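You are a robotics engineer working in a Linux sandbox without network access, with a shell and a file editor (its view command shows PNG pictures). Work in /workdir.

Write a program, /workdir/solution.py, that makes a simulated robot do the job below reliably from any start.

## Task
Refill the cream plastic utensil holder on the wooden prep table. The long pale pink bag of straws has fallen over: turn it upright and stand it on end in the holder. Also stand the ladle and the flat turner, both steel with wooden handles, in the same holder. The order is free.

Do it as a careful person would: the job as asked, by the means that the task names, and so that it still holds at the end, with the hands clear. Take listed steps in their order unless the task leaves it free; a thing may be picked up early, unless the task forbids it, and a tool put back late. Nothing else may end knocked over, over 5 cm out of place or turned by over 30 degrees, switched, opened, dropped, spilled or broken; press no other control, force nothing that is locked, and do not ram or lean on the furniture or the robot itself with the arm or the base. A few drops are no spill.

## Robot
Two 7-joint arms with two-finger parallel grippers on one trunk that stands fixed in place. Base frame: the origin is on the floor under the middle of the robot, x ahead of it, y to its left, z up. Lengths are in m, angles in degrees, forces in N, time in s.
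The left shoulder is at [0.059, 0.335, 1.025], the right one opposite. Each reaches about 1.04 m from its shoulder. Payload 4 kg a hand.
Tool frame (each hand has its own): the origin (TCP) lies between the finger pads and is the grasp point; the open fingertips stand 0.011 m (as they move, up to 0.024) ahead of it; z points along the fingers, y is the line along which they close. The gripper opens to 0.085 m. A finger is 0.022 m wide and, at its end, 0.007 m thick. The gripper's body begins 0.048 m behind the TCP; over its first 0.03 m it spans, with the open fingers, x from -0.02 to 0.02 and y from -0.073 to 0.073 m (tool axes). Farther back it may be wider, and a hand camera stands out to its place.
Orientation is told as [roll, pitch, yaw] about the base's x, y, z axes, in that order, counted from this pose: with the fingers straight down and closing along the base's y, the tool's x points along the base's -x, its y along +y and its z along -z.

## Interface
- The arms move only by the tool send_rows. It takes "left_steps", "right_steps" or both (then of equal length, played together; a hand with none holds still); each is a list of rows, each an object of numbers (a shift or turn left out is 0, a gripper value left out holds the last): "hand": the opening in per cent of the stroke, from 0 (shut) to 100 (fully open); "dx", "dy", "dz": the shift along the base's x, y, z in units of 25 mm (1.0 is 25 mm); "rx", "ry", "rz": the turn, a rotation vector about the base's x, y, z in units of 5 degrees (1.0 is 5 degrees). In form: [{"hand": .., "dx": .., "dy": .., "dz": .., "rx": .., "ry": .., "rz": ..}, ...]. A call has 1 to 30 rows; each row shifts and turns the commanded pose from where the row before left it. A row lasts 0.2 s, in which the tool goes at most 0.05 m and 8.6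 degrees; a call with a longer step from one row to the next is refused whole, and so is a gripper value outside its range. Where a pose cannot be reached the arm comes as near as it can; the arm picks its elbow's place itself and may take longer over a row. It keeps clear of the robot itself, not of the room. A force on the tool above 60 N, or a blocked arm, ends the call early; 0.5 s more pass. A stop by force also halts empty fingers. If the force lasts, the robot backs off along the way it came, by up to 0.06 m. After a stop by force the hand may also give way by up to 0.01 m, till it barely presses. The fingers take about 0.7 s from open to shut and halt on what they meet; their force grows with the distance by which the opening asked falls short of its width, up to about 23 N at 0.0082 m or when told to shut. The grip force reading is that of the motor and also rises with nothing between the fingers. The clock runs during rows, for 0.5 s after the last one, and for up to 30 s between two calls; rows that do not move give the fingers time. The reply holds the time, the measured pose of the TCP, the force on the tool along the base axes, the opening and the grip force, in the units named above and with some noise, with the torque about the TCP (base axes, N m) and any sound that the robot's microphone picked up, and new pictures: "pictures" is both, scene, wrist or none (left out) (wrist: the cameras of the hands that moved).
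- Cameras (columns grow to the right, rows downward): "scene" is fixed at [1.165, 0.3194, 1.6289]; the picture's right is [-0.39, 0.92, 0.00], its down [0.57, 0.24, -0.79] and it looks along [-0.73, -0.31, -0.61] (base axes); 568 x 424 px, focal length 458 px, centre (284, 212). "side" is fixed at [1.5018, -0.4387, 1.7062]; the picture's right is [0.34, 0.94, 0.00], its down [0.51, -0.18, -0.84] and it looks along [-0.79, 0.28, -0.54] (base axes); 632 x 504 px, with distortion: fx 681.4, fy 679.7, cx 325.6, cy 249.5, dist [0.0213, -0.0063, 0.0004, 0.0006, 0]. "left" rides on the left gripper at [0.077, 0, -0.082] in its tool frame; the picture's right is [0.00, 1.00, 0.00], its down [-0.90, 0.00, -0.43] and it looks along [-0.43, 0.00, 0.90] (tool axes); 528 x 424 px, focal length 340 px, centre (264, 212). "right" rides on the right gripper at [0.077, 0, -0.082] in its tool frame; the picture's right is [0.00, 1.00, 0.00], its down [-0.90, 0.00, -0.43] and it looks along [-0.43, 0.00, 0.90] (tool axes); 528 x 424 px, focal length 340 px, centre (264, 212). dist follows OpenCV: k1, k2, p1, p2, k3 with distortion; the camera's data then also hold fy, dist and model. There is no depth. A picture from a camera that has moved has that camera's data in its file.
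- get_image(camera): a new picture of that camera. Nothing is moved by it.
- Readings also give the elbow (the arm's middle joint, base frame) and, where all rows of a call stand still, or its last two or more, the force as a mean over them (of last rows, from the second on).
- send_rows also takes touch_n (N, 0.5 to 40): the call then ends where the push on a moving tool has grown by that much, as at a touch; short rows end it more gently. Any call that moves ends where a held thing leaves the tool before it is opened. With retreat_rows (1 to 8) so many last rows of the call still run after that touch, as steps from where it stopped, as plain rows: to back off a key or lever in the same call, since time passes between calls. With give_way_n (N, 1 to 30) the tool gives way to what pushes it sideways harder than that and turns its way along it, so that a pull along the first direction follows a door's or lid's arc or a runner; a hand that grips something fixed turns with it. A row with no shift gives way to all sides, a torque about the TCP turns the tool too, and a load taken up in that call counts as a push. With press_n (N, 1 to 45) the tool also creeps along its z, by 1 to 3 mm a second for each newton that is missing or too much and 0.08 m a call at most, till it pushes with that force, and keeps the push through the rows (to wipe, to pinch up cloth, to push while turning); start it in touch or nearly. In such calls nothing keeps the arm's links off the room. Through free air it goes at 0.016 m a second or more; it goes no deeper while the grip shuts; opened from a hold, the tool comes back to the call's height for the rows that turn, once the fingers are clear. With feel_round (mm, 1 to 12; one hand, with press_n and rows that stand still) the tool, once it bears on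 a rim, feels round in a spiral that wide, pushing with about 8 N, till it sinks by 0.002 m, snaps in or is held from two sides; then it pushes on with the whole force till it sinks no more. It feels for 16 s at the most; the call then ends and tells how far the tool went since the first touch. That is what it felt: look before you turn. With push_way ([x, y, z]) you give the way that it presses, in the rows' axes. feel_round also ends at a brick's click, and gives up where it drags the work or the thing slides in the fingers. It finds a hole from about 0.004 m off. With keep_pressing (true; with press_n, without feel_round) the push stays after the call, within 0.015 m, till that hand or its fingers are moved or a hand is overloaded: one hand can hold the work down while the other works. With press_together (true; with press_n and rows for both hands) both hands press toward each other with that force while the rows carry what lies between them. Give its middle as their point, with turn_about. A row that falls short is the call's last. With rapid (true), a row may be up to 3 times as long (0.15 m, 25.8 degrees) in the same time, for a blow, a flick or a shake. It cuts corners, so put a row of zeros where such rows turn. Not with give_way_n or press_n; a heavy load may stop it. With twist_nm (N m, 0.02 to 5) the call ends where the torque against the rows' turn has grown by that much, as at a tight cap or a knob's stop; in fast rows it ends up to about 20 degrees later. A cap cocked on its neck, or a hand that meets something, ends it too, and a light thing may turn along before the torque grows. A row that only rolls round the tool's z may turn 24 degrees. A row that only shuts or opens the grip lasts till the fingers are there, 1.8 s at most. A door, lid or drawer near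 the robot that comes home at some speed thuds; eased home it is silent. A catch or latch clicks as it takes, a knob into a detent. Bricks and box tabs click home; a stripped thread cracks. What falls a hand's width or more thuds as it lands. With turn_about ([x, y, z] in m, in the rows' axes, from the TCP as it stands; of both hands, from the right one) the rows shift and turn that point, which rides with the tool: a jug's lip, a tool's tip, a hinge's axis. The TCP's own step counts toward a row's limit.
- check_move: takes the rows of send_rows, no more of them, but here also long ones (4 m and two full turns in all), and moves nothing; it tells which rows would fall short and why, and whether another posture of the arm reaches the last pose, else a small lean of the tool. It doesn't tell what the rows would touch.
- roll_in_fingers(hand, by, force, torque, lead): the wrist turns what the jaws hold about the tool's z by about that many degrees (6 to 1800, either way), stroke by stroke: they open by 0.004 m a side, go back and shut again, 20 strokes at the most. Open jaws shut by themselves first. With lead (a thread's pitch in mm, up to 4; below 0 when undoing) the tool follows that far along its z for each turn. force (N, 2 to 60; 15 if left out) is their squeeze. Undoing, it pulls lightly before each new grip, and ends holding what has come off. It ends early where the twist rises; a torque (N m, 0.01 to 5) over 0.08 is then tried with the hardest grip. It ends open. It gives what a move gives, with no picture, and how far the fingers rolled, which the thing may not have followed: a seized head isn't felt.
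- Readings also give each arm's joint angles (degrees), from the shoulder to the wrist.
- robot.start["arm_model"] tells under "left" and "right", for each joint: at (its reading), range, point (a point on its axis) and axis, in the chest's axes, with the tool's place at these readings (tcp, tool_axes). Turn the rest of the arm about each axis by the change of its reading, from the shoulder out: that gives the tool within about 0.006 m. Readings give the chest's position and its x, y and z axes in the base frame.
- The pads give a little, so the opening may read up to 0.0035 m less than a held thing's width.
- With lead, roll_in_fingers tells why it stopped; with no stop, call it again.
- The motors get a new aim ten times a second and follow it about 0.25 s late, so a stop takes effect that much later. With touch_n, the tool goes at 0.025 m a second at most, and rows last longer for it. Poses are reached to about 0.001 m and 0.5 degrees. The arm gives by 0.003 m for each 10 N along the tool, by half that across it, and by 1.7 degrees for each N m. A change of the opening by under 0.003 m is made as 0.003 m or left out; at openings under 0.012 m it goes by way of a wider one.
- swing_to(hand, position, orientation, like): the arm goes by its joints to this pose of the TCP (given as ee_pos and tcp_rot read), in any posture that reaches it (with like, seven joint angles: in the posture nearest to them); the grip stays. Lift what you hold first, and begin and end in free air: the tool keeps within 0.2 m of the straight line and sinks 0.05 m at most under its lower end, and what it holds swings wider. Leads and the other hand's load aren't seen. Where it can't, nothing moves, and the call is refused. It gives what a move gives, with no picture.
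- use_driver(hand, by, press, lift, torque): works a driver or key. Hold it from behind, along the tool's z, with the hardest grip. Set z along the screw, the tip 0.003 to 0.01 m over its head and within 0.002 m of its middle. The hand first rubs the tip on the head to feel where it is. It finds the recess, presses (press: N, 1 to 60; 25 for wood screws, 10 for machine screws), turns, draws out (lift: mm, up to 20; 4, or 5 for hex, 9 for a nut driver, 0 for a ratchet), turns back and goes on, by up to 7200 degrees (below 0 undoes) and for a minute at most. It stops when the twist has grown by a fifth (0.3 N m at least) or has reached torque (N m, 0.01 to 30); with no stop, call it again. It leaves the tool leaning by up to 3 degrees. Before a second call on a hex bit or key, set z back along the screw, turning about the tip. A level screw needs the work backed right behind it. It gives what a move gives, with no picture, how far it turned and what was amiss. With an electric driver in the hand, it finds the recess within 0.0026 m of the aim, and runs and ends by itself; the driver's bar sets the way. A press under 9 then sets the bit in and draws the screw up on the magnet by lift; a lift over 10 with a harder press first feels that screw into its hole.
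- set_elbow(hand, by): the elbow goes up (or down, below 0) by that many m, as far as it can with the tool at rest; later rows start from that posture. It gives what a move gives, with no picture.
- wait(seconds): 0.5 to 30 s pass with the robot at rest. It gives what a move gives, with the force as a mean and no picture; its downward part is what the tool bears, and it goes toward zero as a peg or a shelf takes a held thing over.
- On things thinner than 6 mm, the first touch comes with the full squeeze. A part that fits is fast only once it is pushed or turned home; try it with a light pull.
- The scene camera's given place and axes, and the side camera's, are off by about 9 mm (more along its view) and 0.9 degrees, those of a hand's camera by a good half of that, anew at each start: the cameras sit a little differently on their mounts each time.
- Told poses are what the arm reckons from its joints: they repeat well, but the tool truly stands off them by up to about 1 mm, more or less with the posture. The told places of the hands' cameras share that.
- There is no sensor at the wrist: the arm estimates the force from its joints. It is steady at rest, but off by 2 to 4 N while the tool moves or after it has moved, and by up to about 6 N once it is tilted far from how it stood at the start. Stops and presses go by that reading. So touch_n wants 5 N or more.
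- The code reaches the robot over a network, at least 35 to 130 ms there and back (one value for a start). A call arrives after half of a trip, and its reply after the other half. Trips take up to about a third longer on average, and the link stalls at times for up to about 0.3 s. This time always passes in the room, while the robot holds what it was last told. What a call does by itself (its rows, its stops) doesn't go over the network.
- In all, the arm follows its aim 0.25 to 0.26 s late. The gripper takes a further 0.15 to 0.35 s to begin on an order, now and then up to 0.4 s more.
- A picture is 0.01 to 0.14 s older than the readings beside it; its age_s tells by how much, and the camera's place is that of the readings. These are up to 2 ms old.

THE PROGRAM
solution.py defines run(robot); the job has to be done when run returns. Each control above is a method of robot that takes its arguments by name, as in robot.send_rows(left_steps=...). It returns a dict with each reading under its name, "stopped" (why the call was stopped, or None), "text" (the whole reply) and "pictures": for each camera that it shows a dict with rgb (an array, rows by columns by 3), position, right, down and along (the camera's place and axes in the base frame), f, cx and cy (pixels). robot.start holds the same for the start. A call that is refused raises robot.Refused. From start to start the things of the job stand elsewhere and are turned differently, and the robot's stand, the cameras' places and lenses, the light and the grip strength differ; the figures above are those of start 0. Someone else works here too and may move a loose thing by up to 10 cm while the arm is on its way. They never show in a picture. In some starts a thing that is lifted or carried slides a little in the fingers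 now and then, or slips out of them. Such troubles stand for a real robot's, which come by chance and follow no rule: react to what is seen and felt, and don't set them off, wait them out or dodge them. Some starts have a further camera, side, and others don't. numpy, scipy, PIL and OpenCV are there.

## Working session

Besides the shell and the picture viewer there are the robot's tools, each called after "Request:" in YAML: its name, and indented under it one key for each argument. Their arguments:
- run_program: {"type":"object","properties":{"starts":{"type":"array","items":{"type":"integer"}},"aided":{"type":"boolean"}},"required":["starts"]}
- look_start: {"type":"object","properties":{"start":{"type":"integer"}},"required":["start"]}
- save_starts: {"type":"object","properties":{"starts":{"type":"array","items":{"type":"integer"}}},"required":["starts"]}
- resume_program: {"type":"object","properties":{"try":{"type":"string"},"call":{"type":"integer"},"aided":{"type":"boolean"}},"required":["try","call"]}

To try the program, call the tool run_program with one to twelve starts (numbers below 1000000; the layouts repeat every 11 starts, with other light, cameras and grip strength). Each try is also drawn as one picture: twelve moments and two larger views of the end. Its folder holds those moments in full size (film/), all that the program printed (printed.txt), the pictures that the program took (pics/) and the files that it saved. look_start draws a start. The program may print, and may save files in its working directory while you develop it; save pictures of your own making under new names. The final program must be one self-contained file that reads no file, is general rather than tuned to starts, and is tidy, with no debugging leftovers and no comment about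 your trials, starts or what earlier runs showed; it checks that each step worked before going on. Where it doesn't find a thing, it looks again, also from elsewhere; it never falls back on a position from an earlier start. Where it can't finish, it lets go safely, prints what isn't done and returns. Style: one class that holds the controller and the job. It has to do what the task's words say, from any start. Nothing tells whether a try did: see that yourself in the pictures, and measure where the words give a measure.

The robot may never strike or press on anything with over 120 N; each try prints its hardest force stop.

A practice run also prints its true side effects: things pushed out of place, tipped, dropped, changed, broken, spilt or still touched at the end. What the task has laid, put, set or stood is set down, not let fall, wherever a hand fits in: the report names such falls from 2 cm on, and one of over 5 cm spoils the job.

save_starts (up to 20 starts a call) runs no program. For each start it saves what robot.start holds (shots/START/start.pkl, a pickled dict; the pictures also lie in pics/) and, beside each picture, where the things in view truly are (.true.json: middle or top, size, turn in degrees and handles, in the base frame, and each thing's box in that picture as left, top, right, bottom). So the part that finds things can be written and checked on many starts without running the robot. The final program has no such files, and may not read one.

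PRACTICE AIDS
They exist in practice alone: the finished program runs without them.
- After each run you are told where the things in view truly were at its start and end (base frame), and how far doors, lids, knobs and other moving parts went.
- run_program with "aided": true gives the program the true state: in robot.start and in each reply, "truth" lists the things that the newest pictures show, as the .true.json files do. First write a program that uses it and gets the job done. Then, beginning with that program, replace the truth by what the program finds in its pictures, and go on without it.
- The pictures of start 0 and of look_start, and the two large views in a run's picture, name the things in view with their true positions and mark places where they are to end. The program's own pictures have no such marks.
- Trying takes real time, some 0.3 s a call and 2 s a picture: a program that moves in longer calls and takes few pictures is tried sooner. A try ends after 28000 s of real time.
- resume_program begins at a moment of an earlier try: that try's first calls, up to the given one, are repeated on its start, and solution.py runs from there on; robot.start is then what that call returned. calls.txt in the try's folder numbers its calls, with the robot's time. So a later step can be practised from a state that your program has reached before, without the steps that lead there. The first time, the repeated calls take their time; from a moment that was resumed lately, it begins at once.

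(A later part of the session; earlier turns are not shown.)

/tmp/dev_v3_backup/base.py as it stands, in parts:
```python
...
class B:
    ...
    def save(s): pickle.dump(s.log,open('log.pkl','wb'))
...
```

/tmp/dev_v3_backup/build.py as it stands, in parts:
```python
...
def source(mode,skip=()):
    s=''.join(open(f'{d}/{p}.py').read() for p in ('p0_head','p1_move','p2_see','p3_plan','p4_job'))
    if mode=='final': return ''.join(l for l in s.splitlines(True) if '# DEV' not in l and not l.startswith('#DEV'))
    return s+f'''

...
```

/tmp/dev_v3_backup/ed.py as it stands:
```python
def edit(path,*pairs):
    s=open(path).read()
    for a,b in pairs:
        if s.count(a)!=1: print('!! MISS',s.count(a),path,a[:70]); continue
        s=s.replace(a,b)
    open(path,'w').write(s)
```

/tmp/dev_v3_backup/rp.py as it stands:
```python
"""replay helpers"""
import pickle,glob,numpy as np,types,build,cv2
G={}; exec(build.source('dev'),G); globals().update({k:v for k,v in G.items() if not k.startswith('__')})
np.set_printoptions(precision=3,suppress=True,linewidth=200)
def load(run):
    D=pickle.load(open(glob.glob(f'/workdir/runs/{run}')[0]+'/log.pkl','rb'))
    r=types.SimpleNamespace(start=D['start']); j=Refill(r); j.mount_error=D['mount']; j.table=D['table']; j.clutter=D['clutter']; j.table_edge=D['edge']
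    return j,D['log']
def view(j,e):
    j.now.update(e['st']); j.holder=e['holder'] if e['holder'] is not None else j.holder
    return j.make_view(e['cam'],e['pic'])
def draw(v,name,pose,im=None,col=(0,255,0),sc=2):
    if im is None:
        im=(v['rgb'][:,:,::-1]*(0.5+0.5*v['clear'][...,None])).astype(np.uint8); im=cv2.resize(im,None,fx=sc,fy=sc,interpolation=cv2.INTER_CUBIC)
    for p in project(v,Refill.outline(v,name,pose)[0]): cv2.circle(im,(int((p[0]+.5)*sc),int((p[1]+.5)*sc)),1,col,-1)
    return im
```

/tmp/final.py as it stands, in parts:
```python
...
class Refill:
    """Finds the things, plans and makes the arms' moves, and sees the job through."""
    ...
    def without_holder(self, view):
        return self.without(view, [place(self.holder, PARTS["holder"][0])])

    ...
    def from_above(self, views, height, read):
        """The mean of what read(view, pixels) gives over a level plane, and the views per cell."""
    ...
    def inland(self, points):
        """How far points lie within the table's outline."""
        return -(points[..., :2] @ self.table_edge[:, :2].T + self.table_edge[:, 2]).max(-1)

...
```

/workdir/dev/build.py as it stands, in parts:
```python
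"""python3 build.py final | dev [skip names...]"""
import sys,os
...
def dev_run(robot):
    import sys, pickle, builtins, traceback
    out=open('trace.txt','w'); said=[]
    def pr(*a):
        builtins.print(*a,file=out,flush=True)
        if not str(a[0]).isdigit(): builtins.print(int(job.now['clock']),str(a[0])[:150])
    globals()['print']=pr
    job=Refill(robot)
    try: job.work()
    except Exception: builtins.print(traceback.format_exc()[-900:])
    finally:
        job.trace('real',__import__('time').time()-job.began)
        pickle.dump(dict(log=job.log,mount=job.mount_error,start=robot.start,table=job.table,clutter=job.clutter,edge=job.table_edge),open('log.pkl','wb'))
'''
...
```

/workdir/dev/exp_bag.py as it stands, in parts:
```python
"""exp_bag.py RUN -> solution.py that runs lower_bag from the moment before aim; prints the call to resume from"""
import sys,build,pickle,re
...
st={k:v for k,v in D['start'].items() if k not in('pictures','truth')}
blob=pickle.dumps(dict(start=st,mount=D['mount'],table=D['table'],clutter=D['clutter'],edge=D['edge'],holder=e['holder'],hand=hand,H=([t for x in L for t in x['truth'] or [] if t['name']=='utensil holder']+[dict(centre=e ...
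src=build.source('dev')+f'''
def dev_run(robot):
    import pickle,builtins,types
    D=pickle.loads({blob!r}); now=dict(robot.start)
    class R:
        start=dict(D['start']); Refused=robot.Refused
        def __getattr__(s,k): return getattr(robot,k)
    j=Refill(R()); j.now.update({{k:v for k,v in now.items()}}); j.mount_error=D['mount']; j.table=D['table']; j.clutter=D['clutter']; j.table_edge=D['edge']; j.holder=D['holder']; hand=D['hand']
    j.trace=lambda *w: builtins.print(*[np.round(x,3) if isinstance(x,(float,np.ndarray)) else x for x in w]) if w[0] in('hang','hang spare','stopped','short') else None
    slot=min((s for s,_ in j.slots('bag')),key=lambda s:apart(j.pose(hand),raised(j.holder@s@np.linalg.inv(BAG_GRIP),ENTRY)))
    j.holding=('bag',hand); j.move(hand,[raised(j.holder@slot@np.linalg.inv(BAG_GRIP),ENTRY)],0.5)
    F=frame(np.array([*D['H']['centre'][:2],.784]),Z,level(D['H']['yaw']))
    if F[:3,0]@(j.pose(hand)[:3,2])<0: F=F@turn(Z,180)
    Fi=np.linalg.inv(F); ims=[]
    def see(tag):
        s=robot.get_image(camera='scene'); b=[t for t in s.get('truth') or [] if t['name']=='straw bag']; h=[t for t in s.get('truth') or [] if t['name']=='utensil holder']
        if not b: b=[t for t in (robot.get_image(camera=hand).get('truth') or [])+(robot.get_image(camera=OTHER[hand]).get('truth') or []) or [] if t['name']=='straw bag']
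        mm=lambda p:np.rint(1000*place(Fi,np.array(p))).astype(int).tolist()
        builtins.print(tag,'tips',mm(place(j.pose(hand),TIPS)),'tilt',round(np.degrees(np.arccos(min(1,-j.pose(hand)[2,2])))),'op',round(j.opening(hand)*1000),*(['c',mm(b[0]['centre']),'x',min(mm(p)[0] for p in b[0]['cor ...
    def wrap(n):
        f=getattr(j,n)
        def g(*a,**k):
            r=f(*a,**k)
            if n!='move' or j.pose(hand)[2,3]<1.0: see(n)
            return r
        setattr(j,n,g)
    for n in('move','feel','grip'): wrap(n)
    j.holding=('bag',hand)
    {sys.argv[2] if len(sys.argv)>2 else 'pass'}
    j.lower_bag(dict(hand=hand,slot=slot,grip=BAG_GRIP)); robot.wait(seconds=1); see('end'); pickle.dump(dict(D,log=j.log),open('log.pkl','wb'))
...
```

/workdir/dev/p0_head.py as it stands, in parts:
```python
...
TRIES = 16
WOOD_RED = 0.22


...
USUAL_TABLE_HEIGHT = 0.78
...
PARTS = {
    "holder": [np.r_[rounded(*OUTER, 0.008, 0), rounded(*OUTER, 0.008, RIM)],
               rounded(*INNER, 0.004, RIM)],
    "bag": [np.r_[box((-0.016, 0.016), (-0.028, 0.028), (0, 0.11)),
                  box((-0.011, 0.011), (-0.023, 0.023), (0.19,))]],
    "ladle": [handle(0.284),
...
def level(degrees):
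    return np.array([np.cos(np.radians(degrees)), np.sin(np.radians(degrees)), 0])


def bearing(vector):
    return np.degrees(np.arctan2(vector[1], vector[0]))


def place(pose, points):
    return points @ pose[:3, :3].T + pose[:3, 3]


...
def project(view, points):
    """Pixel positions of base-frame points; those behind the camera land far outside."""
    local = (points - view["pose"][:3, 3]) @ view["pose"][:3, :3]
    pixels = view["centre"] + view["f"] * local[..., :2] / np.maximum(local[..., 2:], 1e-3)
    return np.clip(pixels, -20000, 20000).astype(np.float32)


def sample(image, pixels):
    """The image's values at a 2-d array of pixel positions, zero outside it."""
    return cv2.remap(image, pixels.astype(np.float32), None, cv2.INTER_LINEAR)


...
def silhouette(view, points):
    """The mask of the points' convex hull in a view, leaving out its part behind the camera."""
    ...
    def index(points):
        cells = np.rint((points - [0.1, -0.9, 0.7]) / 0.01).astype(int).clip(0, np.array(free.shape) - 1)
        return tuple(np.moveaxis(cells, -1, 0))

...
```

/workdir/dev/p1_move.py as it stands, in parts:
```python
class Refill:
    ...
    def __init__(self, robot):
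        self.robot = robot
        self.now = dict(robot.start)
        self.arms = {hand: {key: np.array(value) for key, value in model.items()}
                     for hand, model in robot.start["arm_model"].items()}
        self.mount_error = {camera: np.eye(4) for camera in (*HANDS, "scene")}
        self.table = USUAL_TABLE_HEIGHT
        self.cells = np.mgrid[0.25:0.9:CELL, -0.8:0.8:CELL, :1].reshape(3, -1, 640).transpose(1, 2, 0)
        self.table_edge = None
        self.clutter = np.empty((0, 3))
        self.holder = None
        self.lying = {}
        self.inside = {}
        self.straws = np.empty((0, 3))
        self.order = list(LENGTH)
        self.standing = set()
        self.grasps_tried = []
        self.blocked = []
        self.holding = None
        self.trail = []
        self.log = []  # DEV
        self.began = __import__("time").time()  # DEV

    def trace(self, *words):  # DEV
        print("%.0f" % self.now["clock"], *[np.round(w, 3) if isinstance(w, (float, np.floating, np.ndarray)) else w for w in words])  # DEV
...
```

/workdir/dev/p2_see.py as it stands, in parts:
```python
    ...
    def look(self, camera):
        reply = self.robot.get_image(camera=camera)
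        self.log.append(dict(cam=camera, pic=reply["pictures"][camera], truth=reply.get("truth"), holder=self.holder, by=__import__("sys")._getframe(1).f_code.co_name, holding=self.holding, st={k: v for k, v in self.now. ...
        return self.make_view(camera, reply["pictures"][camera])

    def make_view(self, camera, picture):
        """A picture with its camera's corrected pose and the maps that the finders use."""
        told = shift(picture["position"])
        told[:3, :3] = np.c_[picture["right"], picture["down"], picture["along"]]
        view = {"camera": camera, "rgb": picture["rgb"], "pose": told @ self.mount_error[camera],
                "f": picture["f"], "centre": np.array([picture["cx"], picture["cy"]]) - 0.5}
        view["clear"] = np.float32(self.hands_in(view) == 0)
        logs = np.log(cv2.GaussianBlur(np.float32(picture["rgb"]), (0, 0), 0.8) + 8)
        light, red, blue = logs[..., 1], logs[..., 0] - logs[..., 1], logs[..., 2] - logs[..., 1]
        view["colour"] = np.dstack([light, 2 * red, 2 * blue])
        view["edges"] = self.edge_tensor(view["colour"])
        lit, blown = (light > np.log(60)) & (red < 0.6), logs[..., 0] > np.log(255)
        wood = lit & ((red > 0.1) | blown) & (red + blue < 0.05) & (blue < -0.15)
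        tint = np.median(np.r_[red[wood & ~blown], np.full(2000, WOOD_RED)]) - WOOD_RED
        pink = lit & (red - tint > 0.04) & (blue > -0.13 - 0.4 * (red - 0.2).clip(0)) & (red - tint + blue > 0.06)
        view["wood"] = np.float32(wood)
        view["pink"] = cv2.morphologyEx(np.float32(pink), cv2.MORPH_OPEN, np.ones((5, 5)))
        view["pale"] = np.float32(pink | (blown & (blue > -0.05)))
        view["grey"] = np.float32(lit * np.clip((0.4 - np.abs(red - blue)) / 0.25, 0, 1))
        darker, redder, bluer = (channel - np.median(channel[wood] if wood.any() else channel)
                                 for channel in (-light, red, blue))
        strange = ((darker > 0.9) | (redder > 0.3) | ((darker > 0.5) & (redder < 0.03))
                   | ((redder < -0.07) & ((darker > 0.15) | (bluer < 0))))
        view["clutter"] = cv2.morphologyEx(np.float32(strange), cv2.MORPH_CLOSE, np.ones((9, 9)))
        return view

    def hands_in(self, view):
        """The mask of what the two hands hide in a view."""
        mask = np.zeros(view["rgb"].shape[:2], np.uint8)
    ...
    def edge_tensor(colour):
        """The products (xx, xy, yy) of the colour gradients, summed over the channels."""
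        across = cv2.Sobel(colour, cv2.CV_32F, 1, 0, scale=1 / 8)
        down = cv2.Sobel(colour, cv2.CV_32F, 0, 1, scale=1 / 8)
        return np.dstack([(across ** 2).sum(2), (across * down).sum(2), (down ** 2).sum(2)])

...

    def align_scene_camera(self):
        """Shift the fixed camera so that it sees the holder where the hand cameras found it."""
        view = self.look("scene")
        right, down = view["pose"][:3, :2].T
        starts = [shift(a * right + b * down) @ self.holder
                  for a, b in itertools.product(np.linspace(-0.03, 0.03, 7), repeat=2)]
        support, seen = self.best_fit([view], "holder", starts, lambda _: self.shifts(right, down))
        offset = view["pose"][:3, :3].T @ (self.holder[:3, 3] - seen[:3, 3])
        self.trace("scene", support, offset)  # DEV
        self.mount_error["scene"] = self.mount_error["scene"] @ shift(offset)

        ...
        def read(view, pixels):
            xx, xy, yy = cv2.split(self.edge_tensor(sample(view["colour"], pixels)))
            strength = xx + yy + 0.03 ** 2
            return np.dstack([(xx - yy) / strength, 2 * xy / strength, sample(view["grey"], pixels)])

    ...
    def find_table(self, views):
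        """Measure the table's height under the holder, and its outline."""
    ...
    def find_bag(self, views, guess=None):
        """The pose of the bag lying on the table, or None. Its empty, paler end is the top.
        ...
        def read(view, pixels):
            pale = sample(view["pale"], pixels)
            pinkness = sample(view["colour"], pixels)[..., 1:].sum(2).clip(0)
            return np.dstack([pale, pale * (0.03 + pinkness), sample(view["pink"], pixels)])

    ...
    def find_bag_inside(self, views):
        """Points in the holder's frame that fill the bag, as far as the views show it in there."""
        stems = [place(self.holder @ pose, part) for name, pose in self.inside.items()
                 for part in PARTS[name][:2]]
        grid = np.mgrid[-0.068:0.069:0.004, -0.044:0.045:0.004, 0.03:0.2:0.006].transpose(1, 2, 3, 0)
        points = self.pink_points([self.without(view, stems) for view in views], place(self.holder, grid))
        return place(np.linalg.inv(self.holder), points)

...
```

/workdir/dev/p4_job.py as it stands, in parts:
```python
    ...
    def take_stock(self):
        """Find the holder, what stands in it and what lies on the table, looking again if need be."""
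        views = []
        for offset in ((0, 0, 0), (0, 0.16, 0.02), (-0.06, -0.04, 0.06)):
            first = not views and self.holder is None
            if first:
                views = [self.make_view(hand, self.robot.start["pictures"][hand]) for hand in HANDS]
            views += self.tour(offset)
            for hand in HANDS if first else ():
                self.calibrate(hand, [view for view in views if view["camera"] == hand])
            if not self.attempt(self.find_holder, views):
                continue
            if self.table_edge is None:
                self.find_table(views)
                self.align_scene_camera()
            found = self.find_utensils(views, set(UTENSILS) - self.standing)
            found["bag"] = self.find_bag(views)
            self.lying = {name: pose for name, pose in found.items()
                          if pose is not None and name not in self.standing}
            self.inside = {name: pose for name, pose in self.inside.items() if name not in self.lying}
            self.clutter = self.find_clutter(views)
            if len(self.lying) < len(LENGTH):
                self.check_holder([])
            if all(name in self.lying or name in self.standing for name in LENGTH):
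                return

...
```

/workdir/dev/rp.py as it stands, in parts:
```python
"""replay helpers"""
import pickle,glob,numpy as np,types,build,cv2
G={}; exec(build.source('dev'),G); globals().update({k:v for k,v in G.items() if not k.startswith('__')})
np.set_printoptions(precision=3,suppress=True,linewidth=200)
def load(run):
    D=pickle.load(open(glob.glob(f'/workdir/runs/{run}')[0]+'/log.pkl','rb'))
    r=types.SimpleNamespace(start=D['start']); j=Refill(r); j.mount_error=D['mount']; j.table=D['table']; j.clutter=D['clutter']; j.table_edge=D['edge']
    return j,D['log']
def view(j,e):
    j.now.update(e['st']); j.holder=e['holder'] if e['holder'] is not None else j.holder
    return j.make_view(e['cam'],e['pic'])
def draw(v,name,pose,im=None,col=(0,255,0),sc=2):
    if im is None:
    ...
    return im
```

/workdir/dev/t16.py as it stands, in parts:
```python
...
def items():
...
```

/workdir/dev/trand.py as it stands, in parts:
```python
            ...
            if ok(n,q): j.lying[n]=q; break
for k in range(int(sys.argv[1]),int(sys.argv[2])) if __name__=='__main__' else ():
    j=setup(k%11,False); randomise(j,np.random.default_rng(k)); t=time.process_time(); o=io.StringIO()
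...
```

View /workdir/dev/m.png

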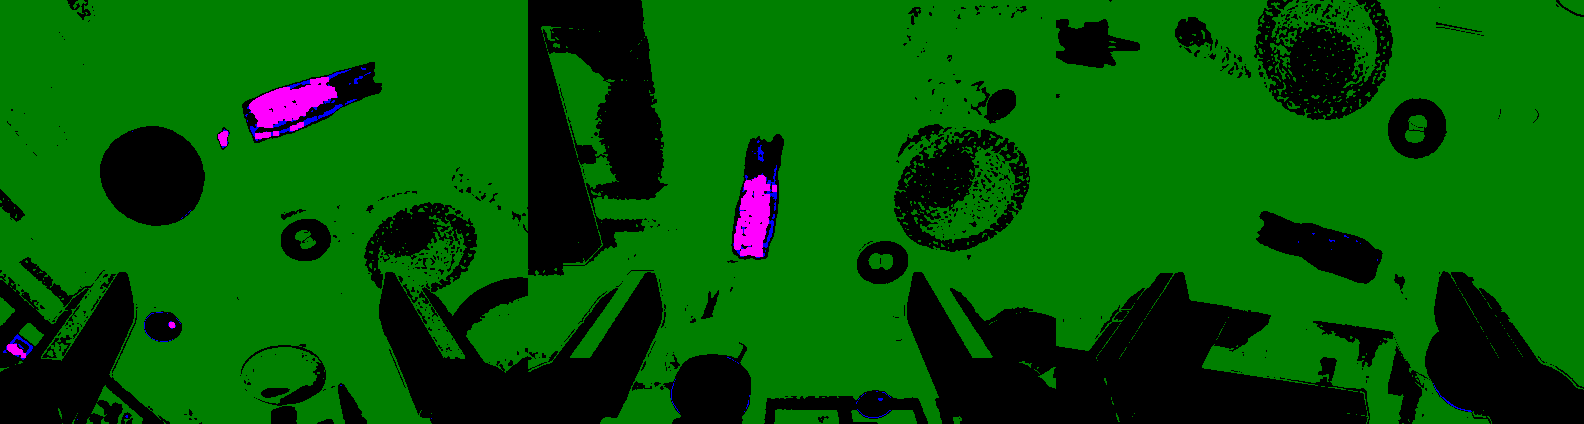

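```bash
cd /workdir/dev; cat > c1.py <<'EOF'
"""collect colour samples: per run, first tour: bag (foot, top), wood, holder"""
from rp import *
import json,re
TB={}
for s in range(11):
    for c in('scene','right','left'):
        for t in json.load(open(f'../shots/{s}/pics/000_{c}.true.json'))['things']:
            if t['name']=='straw bag': TB[s]=t
out=[]; seen=set()
for d in sorted(glob.glob('/workdir/runs/0[1-9]*/log.pkl'))[::-1]:
    run=d.split('/')[-2]; s=int(run.split('start')[1]) if re.search(r'start\d+$',run) else -1
    if s<0 or s in seen or int(run[:3])<16: continue
    try: j,L=load(run)
    except Exception: continue
    E=[e for e in L if e['by'] in('tour','<listcomp>')][:10]
    H=next((e['holder'] for e in L if e['holder'] is not None),None)
    if len(E)<10 or H is None or E[0]['st']['clock']>20: continue
    seen.add(s); t=TB[s%11]; u=level(t['yaw']-90); c=np.array(t['centre'])
    keep=dict(s=s,run=run,H=H,c=c,u=u,mount=j.mount_error,table=j.table,edge=j.table_edge,start={k:v for k,v in j.robot.start.items() if k not in('pictures','truth')},tour=E,
              inside=[e for e in L if e['by']=='look_into_holder'][-3:],again=[e for e in L if e['by']=='look_again'][:3],
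              held=[e for e in L if e['holding'] and e['holding'][0]=='bag' and e['by']!='aim'][-3:])
    out.append(keep)
pickle.dump(out,open('/tmp/colour.pkl','wb')); print(len(out),sorted(seen))
EOF
python3 c1.py; cat > c2.py <<'EOF'
from rp import *
D=pickle.load(open('/tmp/colour.pkl','rb'))
def job(d):
    j=Refill(types.SimpleNamespace(start=d['start'])); j.mount_error=d['mount']; j.table=d['table']; j.table_edge=d['edge']; j.holder=d['H']; j.trace=lambda *a:None; return j
if __name__=='__main__':
  R=[]
  for d in D:
    j=job(d)
    for e in d['tour']:
        v=view(j,e); j.holder=d['H']; rgb=cv2.GaussianBlur(np.float32(v['rgb']),(0,0),0.8); lg=np.log(rgb+8); f=np.dstack([lg[...,0]-lg[...,1],lg[...,2]-lg[...,1],rgb[...,0],rgb[...,1]])
        w=np.cross(Z,d['u']); hm=silhouette(v,place(d['H'],PARTS['holder'][0]))
        def part(a,b): return (silhouette(v,np.array([d['c']+x*d['u']+y*w+0.008*Z for x in(a,b) for y in(-.012,.012)]))>0)&(v['clear']>0)&(hm==0)
        top=np.array([[x,y,j.table] for x in np.arange(.3,.9,.01) for y in np.arange(-.7,.7,.01)]); top=top[j.inland(top)>0.02]; px=np.int32(project(v,top)); px=px[(px>=0).all(1)&(px[:,0]<528)&(px[:,1]<424)]; px=px[(v['wood']*v['clear']*(hm==0))[px[:,1],px[:,0]]>0]
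        m=lambda k: np.median(f[k],0) if k.sum()>60 else np.full(4,np.nan)
        wood=v['wood']>0; unb=wood&(rgb[...,0]<247)
        R.append([d['s'],e['cam']=='right',*m(part(-.065,-.02)),*m(part(.05,.075)),*(np.median(f[px[:,1],px[:,0]],0) if len(px)>50 else [np.nan]*4),*m(cv2.erode(hm,np.ones((9,9)))*v['clear']>0),*m(unb),unb.sum()/wood.sum()])
  R=np.array(R); np.save('/tmp/R.npy',R)
  im=np.full((700,1500,3),255,np.uint8)
  def pt(x,y,o): return (int(o+100+x*1400),int(100-y*1100))
  for o in(0,750):
    for g in np.arange(0,.41,.1): cv2.line(im,pt(g,.08,o),pt(g,-.5,o),(220,220,220)); cv2.putText(im,'%.1f'%g,pt(g,-.52,o),0,.4,(0,0,0))
    for g in np.arange(-.5,.05,.1): cv2.line(im,pt(-.05,g,o),pt(.43,g,o),(220,220,220)); cv2.putText(im,'%.1f'%g,pt(-.07,g,o),0,.4,(0,0,0))
  for r in R:
    for k,col in((2,(200,0,200)),(6,(255,120,0)),(10,(0,100,200)),(14,(0,160,0))):
        if np.isfinite(r[k]):
            cv2.circle(im,pt(r[k],r[k+1],0),3,col,1 if r[k+2]>247 else -1)
            if np.isfinite(r[18]): cv2.circle(im,pt(r[k]-r[18]+.22,r[k+1]-r[19]-.35,750),3,col,1 if r[k+2]>247 else -1)
  cv2.imwrite('m.png',im)
EOF
python3 c2.py
```

```text
60 [0, 1, 4, 6, 16, 20, 21, 22, 23, 24, 25, 26, 27, 28, 29, 30, 31, 32, 33, 34, 35, 36, 37, 38, 39, 40, 41, 42, 43, 44, 45, 46, 47, 48, 49, 50, 51, 52, 53, 54, 55, 56, 57, 58, 59, 60, 61, 62, 63, 64, 65, 66, 67, 901, 904, 905, 910, 911, 917, 920]
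```

View /workdir/dev/m.png

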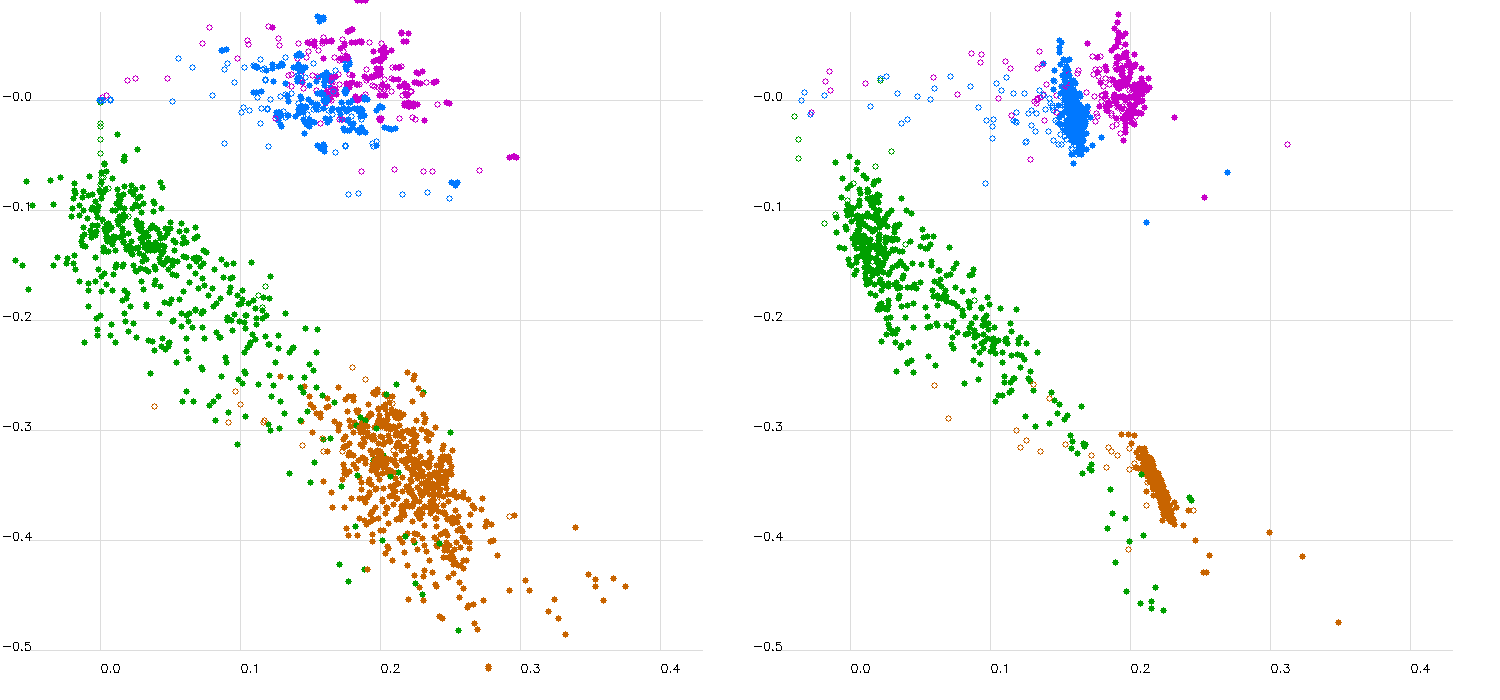

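```bash
cd /workdir/dev; mkdir -p v7b; cp p0_head.py p1_move.py p2_see.py p3_plan.py p4_job.py v7b/; python3 -c "
import build; open('/tmp/old_dev.py','w').write(build.source('dev'))"; cat > e.py <<'EOF'
from ed import edit
edit('p0_head.py',
('WOOD_RED = 0.22\n','''# The table's wood in a camera without a colour cast, as the logarithms of red and blue over green.
WOOD = np.array([0.22, -0.34])
'''),
('''        self.table = USUAL_TABLE_HEIGHT
''','''        self.cast = {camera: np.zeros(2) for camera in self.mount_error}
        self.table = USUAL_TABLE_HEIGHT
'''))
s=open('p2_see.py').read()
a=s.index('        logs = np.log(cv2.GaussianBlur(np.float32(picture["rgb"])'); b=s.index('        darker, redder, bluer =')
s=s[:a]+'''        logs = np.log(cv2.GaussianBlur(np.float32(picture["rgb"]), (0, 0), 0.8) + 8)
        view["colour"] = np.dstack([logs[..., 1], 2 * (logs[..., ::2] - logs[..., 1:2])])
        view["blown"] = logs[..., 0] > np.log(255)
        view["edges"] = self.edge_tensor(view["colour"])
        self.sort_colours(view)
        return view

    def sort_colours(self, view):
        """Mark in a view what is wood, pink, pale or grey, and what is unlike the table."""
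        light, red, blue = cv2.split(view["colour"] / np.float32([1, 2, 2]))
        (red_cast, blue_cast), blown = self.cast[view["camera"]], view["blown"]
        white = blown & (blue > min(0, blue_cast) - 0.05)
        red, blue = red - red_cast * ~blown, blue - blue_cast
        lit = (light > np.log(60)) & (red < 0.6)
        wood = lit & ((red > 0.1) | blown) & (red + blue < 0.05) & (blue < -0.15)
        pink = lit & (red > 0.04) & (blue > -0.13 - 0.4 * (red - 0.2).clip(0)) & (red + blue > 0.06)
        view["wood"] = np.float32(wood)
        view["pink"] = cv2.morphologyEx(np.float32(pink), cv2.MORPH_OPEN, np.ones((5, 5)))
        view["pale"] = np.float32(pink | white)
        view["grey"] = np.float32(lit * np.clip((0.4 - np.abs(red - blue)) / 0.25, 0, 1))
'''+s[b:]
open('p2_see.py','w').write(s)
edit('p2_see.py',
('''        view["clutter"] = cv2.morphologyEx(np.float32(strange), cv2.MORPH_CLOSE, np.ones((9, 9)))
        return view
''','''        view["clutter"] = cv2.morphologyEx(np.float32(strange), cv2.MORPH_CLOSE, np.ones((9, 9)))
'''),
('''    def align_scene_camera(self):
''','''    def balance_colours(self, views):
        """Measure each camera's colour cast on the table round the holder, and correct the views."""
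        spots = place(self.holder, np.mgrid[-0.25:0.25:0.005, -0.25:0.25:0.005, :1].T[0])
        tones = {camera: [np.tile(WOOD, (100, 1))] for camera in self.cast}
        for view in map(self.without_holder, views):
            pixels = project(view, spots)
            sound = sample(view["wood"] * view["clear"] * ~view["blown"], pixels) > 0.99
            tones[view["camera"]].append(sample(view["colour"], pixels)[sound, 1:] / 2)
        self.cast = {camera: np.median(np.concatenate(tones[camera]), 0) - WOOD for camera in tones}
        self.trace("cast", *self.cast.values())  # DEV
        for view in views:
            self.sort_colours(view)

    def align_scene_camera(self):
'''))
edit('p4_job.py',
('''                self.find_table(views)
''','''                self.balance_colours([*views, self.look("scene")])
                self.find_table(views)
'''))
edit('rp.py',("j.table_edge=D['edge']\n","j.table_edge=D['edge']; j.cast=D.get('cast',j.cast)\n"))
edit('build.py',("mount=job.mount_error,","mount=job.mount_error,cast=job.cast,"))
edit('exp_bag.py',("mount=D['mount'],table","mount=D['mount'],cast=D.get('cast'),table"),("j.table=D['table'];","j.cast=D['cast'] or j.cast; j.table=D['table'];"))
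EOF
python3 e.py; cat > c3.py <<'EOF'
"""old against new colour handling on logged pictures"""
from rp import *
import sys
O={}; exec(open('/tmp/old_dev.py').read(),O)
D=pickle.load(open('/tmp/colour.pkl','rb'))[int(sys.argv[1])::2]
def job(d,cls):
    j=cls(types.SimpleNamespace(start=d['start'])); j.mount_error=d['mount']; j.table=d['table']; j.table_edge=d['edge']; j.holder=d['H']; j.trace=lambda *a:None; return j
for d in D:
    res=[]
    for cls in(O['Refill'],Refill):
        j=job(d,cls); V=[view(j,e) for e in d['tour']]; j.holder=d['H']
        if cls is Refill: j.balance_colours(V+[view(j,e) for e in d['held'] if e['cam']=='scene'][:1]); j.holder=d['H']
        j.find_table(V); edge=j.inland(np.array([[.6,0],[.6,.5],[.6,-.5]])); j.table=d['table']; j.holder=d['H']
        p=j.find_bag(V); err=None
        def e_(p): return None if p is None else tuple(int(x) for x in np.rint([1000*(place(p,.095*Z)-d['c'])@d['u'],1000*(place(p,.19*Z)-d['c'])@np.cross(Z,d['u']),(bearing(p[:3,2])-bearing(d['u'])+180)%360-180]))
        ag=[e_(j.find_bag([view(j,e)],p)) for e in d['again'] if p is not None and d['s']%11 not in(2,4)]
        I=[view(j,e) for e in d['inside']]; st=j.find_bag_inside(I) if I else []
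        lo,hi=np.percentile(st,[2,98],axis=0) if len(st) else (Z*0,Z*0)
        res.append(f"{np.int32(edge*100)} {e_(p)} {[a and a[0] for a in ag]} in {len(st)} {hi[2]*1000:.0f} {1000*(hi-lo)[0]:.0f}")
    print(d['s'],np.int32(100*np.r_[j.cast['left'],j.cast['right']]),*res,sep=' | ')
EOF
(python3 c3.py 0 > /tmp/a.txt 2>&1 & python3 c3.py 1 > /tmp/b.txt 2>&1; wait); sort -n /tmp/a.txt /tmp/b.txt | tr -s ' ' | tr -d ',' | cut -c1-150
```

```text
!! MISS 0 p0_head.py         self.table = USUAL_TABLE_HEIGHT

 ~~~~^^^^^
 ~~~~^^^^^
 ~~~~~~~~~~~^^^^^^^^^^^^^^^^^^^
 ~~~~~~~~~~~^^^^^^^^^^^^^^^^^^^
 j=job(dcls); V=[view(je) for e in d['tour']]; j.holder=d['H']
 j=job(dcls); V=[view(je) for e in d['tour']]; j.holder=d['H']
 return j.make_view(e['cam']e['pic'])
 return j.make_view(e['cam']e['pic'])
 File "/workdir/dev/c3.py" line 11 in <module>
 File "/workdir/dev/c3.py" line 11 in <module>
 File "/workdir/dev/rp.py" line 11 in view
 File "/workdir/dev/rp.py" line 11 in view
 File "<string>" line 586 in make_view
 File "<string>" line 586 in make_view
 File "<string>" line 592 in sort_colours
 File "<string>" line 592 in sort_colours
AttributeError: 'Refill' object has no attribute 'cast'
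AttributeError: 'Refill' object has no attribute 'cast'
Traceback (most recent call last):
Traceback (most recent call last):
```

```bash
cd /workdir/dev; python3 - <<'EOF'
from ed import edit
edit('p1_move.py',('''        self.table = USUAL_TABLE_HEIGHT
''','''        self.cast = {camera: np.zeros(2) for camera in self.mount_error}
        self.table = USUAL_TABLE_HEIGHT
'''))
EOF
(python3 c3.py 0 > /tmp/a.txt 2>&1 & python3 c3.py 1 > /tmp/b.txt 2>&1; wait); sort -n /tmp/a.txt /tmp/b.txt | tr -s ' ' | tr -d ',' | cut -c1-150
```

```text
0 | [ 6 -5 6 -7] | [20 20 20] (-5 3 1) [-4 -1 1] in 2274 186 40 | [19 19 19] (933 -60 55) [0 1 3] in 2400 186 44
1 | [ 0 4 -1 3] | [14 14 14] (-2 1 0) [1 0 3] in 1255 192 40 | [14 15 14] (-3 1 0) [-1 0 1] in 1161 192 36
4 | [-1 0 0 -1] | [24 19 24] (-2 1 0) [] in 2826 180 56 | [24 19 24] (-1 1 0) [] in 2849 180 56
6 | [-3 4 -2 0] | [14 14 14] (1 3 1) [2 2 3] in 3485 174 56 | [15 15 14] (0 3 1) [3 2 3] in 3367 174 52
16 | [-1 6 4 -1] | [19 19 19] (-5 2 0) [-2 -1 1] in 1172 156 48 | [19 19 19] (-5 3 0) [-2 -1 2] in 1090 150 44
20 | [-3 4 0 2] | [14 14 14] (-2 1 0) [1 0 2] in 4492 186 60 | [14 14 14] (-2 1 0) [0 0 2] in 4387 180 60
21 | [15 -8 0 0] | [23 22 13] (-1 2 1) [0 1 3] in 4851 186 64 | [16 17 14] (-2 3 1) [0 0 3] in 4809 186 64
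22 | [ 0 4 -1 0] | [20 22 19] (-3 1 0) [-1 3 2] in 1919 180 56 | [20 22 19] (-3 1 0) [-1 3 2] in 1812 180 56
23 | [ 2 3 -1 3] | [15 15 15] (-1 1 1) [0 0 2] in 4207 168 68 | [14 14 14] (-2 1 1) [0 0 2] in 4079 168 64
24 | [ 1 -1 -2 1] | [19 20 19] (-2 0 0) [] in 3677 180 56 | [19 20 19] (-2 1 1) [] in 3621 180 56
25 | [-1 0 1 -1] | [24 24 24] (0 1 0) [0 1 3] in 2632 168 52 | [24 24 24] (0 0 0) [0 1 3] in 2660 168 52
26 | [ 4 -10 9 -9] | [26 19 26] (-3 4 0) [] in 3163 180 56 | [24 19 24] (-1 3 0) [] in 3939 180 60
27 | [-5 1 -2 -1] | [20 22 19] (-5 3 1) [-1 1 2] in 1457 192 52 | [19 19 19] (-5 3 1) [-1 1 2] in 1446 192 52
28 | [-5 4 -4 3] | [14 14 14] (-2 2 1) [0 -1 1] in 3710 168 60 | [14 14 14] (-3 2 0) [-1 -1 0] in 3570 168 60
29 | [-1 4 -1 0] | [20 19 19] (-2 0 0) [0 3 2] in 4802 192 64 | [20 19 19] (-2 0 0) [0 3 2] in 4780 186 64
30 | [ 1 0 0 -1] | [20 20 20] (-3 0 0) [-1 -1 1] in 2949 168 60 | [20 20 20] (-3 0 0) [-1 0 1] in 2995 174 60
31 | [ 0 2 -1 2] | [14 15 14] (-2 2 1) [0 0 2] in 4416 186 56 | [14 15 14] (-3 2 1) [0 0 2] in 4372 186 56
32 | [ 0 -2 1 -5] | [15 15 15] (-3 3 0) [-1 0 2] in 3980 168 64 | [15 15 15] (-1 3 0) [-1 2 3] in 4183 174 68
33 | [-3 1 0 -1] | [20 20 19] (-3 1 0) [0 1 3] in 3934 180 56 | [20 20 19] (-1 1 0) [0 1 3] in 3999 180 56
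34 | [ 2 -1 4 -5] | [15 15 15] (-3 1 1) [0 1 3] in 4254 180 72 | [15 15 15] (-1 1 0) [1 2 3] in 4502 180 72
35 | [ 3 -4 0 0] | [20 20 19] (-3 3 1) [] in 5101 180 68 | [20 20 20] (-3 3 1) [] in 5106 180 68
36 | [-1 -4 -2 -5] | [24 24 24] (-1 2 0) [0 1 3] in 5404 186 80 | [24 24 24] (0 2 0) [1 2 3] in 5693 186 80
37 | [3 0 2 0] | [24 19 24] (-1 1 0) [] in 4907 186 64 | [24 19 24] (0 1 0) [] in 4908 186 64
38 | [-4 6 0 2] | [20 21 19] (-1 1 0) [0 0 3] in 5762 191 72 | [19 19 19] (-2 1 0) [0 0 3] in 5662 186 72
39 | [-1 0 0 -3] | [15 15 15] (-3 2 1) [-1 0 2] in 4520 180 64 | [15 15 15] (-2 2 1) [0 0 2] in 4632 180 64
40 | [ 0 -3 0 -2] | [19 19 20] (-3 2 0) [0 1 3] in 3322 168 60 | [19 19 20] (-3 2 0) [0 1 3] in 3510 174 60
41 | [-2 4 2 1] | [20 20 19] (-5 1 0) [-1 -1 1] in 4296 180 60 | [19 20 19] (-4 1 0) [-1 -1 1] in 4277 180 60
42 | [ 7 -4 -2 -1] | [23 23 13] (-4 2 0) [-3 -3 1] in 5082 186 72 | [15 15 15] (-4 2 0) [-1 0 1] in 5278 186 72
43 | [-4 1 0 0] | [15 14 15] (-2 4 1) [0 1 3] in 4066 174 68 | [15 15 15] (-2 4 1) [0 1 3] in 4069 174 68
44 | [ 2 -4 2 -6] | [20 20 19] (-3 1 0) [-3 0 1] in 2716 180 48 | [19 19 19] (-3 1 0) [0 0 1] in 2866 180 48
45 | [1 5 0 3] | [15 15 15] (-2 2 1) [0 2 None] in 3904 168 56 | [15 15 15] (-2 2 0) [0 0 0] in 3723 168 56
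46 | [ 2 -3 0 1] | [19 19 19] (-1 2 0) [] in 2548 174 64 | [19 19 19] (-1 2 0) [] in 2596 174 64
47 | [ 1 0 4 -3] | [25 24 24] (-3 2 0) [-3 -1 2] in 2014 184 64 | [24 24 24] (-3 2 0) [0 1 2] in 1998 180 64
48 | [-3 1 -1 1] | [24 19 24] (-5 3 0) [] in 4405 186 64 | [24 19 24] (-5 3 0) [] in 4348 180 64
49 | [-1 6 -1 7] | [19 19 19] (-3 3 1) [1 3 6] in 2558 191 68 | [19 19 19] (-5 3 0) [0 3 4] in 2379 186 64
50 | [ 0 3 0 -1] | [15 17 14] (-2 2 1) [0 2 4] in 2642 180 48 | [15 16 14] (-2 2 0) [0 2 4] in 2546 180 48
51 | [-2 0 -4 0] | [19 19 19] (-1 0 0) [0 0 4] in 4952 186 60 | [19 19 19] (-1 0 0) [0 0 4] in 4963 186 60
52 | [-1 5 1 3] | [19 19 19] (-1 1 0) [-1 -1 -1] in 3848 174 64 | [19 19 19] (-1 1 0) [-1 -1 -1] in 3800 174 64
53 | [-5 1 2 -4] | [14 14 14] (-1 1 0) [0 3 5] in 2120 186 64 | [14 14 14] (-1 1 0) [3 3 5] in 2094 186 64
54 | [ 0 0 4 -2] | [14 15 14] (-2 2 1) [0 2 3] in 2562 186 56 | [14 15 14] (-1 2 0) [0 2 5] in 2562 186 56
55 | [ 1 -4 3 -4] | [19 20 19] (-2 0 0) [0 1 5] in 4763 180 68 | [19 20 19] (-1 0 0) [0 3 4] in 5019 180 72
56 | [-7 2 3 -7] | [15 15 14] (-1 2 1) [1 2 5] in 2950 186 44 | [16 18 14] (1 2 1) [2 3 5] in 2922 186 44
57 | [-3 0 -3 0] | [19 19 20] (1 4 1) [] in 2208 180 52 | [19 19 19] (1 3 1) [] in 2168 180 52
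58 | [ -2 -1 14 -12] | [30 23 25] None [] in 0 0 0 | [24 24 24] (-1 2 0) [None None None] in 0 0 0
59 | [-1 1 0 1] | [24 19 24] (-2 1 0) [] in 3585 192 48 | [24 19 24] (-3 1 0) [] in 3555 192 48
60 | [-3 3 0 1] | [20 19 20] (-3 3 1) [0 1 2] in 2328 186 68 | [19 19 19] (-3 3 1) [0 0 2] in 2240 186 68
61 | [ 2 -6 0 -6] | [15 15 15] (-4 2 0) [-1 -1 0] in 3099 168 56 | [15 15 14] (-3 2 0) [0 1 2] in 3396 174 56
62 | [1 4 2 1] | [19 19 19] (-1 1 0) [0 0 2] in 2006 192 68 | [19 19 19] (-3 1 0) [0 0 2] in 1873 192 64
63 | [0 0 1 0] | [19 19 19] (-3 2 0) [0 0 2] in 5743 186 76 | [20 20 20] (-2 2 0) [0 0 2] in 5786 186 76
64 | [ 1 2 -6 6] | [14 14 14] (0 2 0) [1 1 3] in 3415 186 48 | [14 14 14] (-2 2 0) [0 1 3] in 3327 186 48
65 | [1 0 0 0] | [14 14 14] (-3 2 0) [-1 0 2] in 1714 186 48 | [14 14 14] (-3 2 0) [-1 0 2] in 1731 186 48
66 | [ 0 -4 0 -9] | [19 19 19] (-3 0 0) [0 0 2] in 3855 180 56 | [19 19 19] (0 0 1) [1 2 5] in 3989 180 56
67 | [ 1 3 -2 3] | [14 14 14] (-1 1 0) [0 2 5] in 3055 180 56 | [14 14 14] (-1 1 0) [0 3 2] in 2875 180 52
901 | [ 1 0 2 -4] | [14 15 14] (-3 3 0) [0 0 3] in 3945 180 56 | [14 14 14] (-2 3 1) [0 1 3] in 4124 180 56
904 | [0 2 0 9] | [19 19 19] (-1 2 1) [] in 1614 186 32 | [19 19 19] (-4 2 1) [] in 1549 186 32
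905 | [0 0 2 0] | [24 23 24] (0 0 0) [3 2 3] in 2652 180 40 | [24 23 24] (0 0 0) [3 2 3] in 2641 180 40
910 | [-3 5 -3 4] | [20 19 20] (-2 2 0) [0 0 3] in 4449 192 64 | [20 19 20] (-3 3 0) [0 0 3] in 4220 186 64
911 | [0 1 2 0] | [14 14 14] (-3 1 1) [-1 -1 1] in 3828 180 56 | [14 14 14] (-4 2 1) [-1 -1 1] in 3807 180 56
917 | [ 2 0 -3 3] | [24 19 24] (-1 0 0) [] in 4107 180 60 | [24 19 24] (-2 0 0) [] in 3919 180 60
920 | [-2 5 -2 0] | [19 19 18] (-1 1 0) [-1 1 3] in 4247 186 56 | [19 19 18] (-1 1 1) [-1 1 3] in 4006 186 56
```

```bash
cd /workdir/dev; cat > c4.py <<'EOF'
from c2 import *
import sys
ims=[]
for s in map(int,sys.argv[1:]):
    d=[d for d in D if d['s']==s][0]; j=job(d); V=[view(j,e) for e in d['tour']]; j.holder=d['H']; j.balance_colours(V)
    W=[j.without_holder(v) for v in V]
    rgb=j.from_above(W,0.018,lambda v,p:np.float32(sample(v['rgb'],p)))[0]
    m=j.from_above(W,0.018,lambda v,p:np.dstack([sample(v['pale'],p),0*sample(v['pale'],p),sample(v['pink'],p)]))[0]
    ims.append(np.hstack([rgb[...,::-1],255*m]))
cv2.imwrite('m.png',np.uint8(np.vstack(ims)))
EOF
python3 c4.py 0 58 16 920
```

```text
(no output)
```

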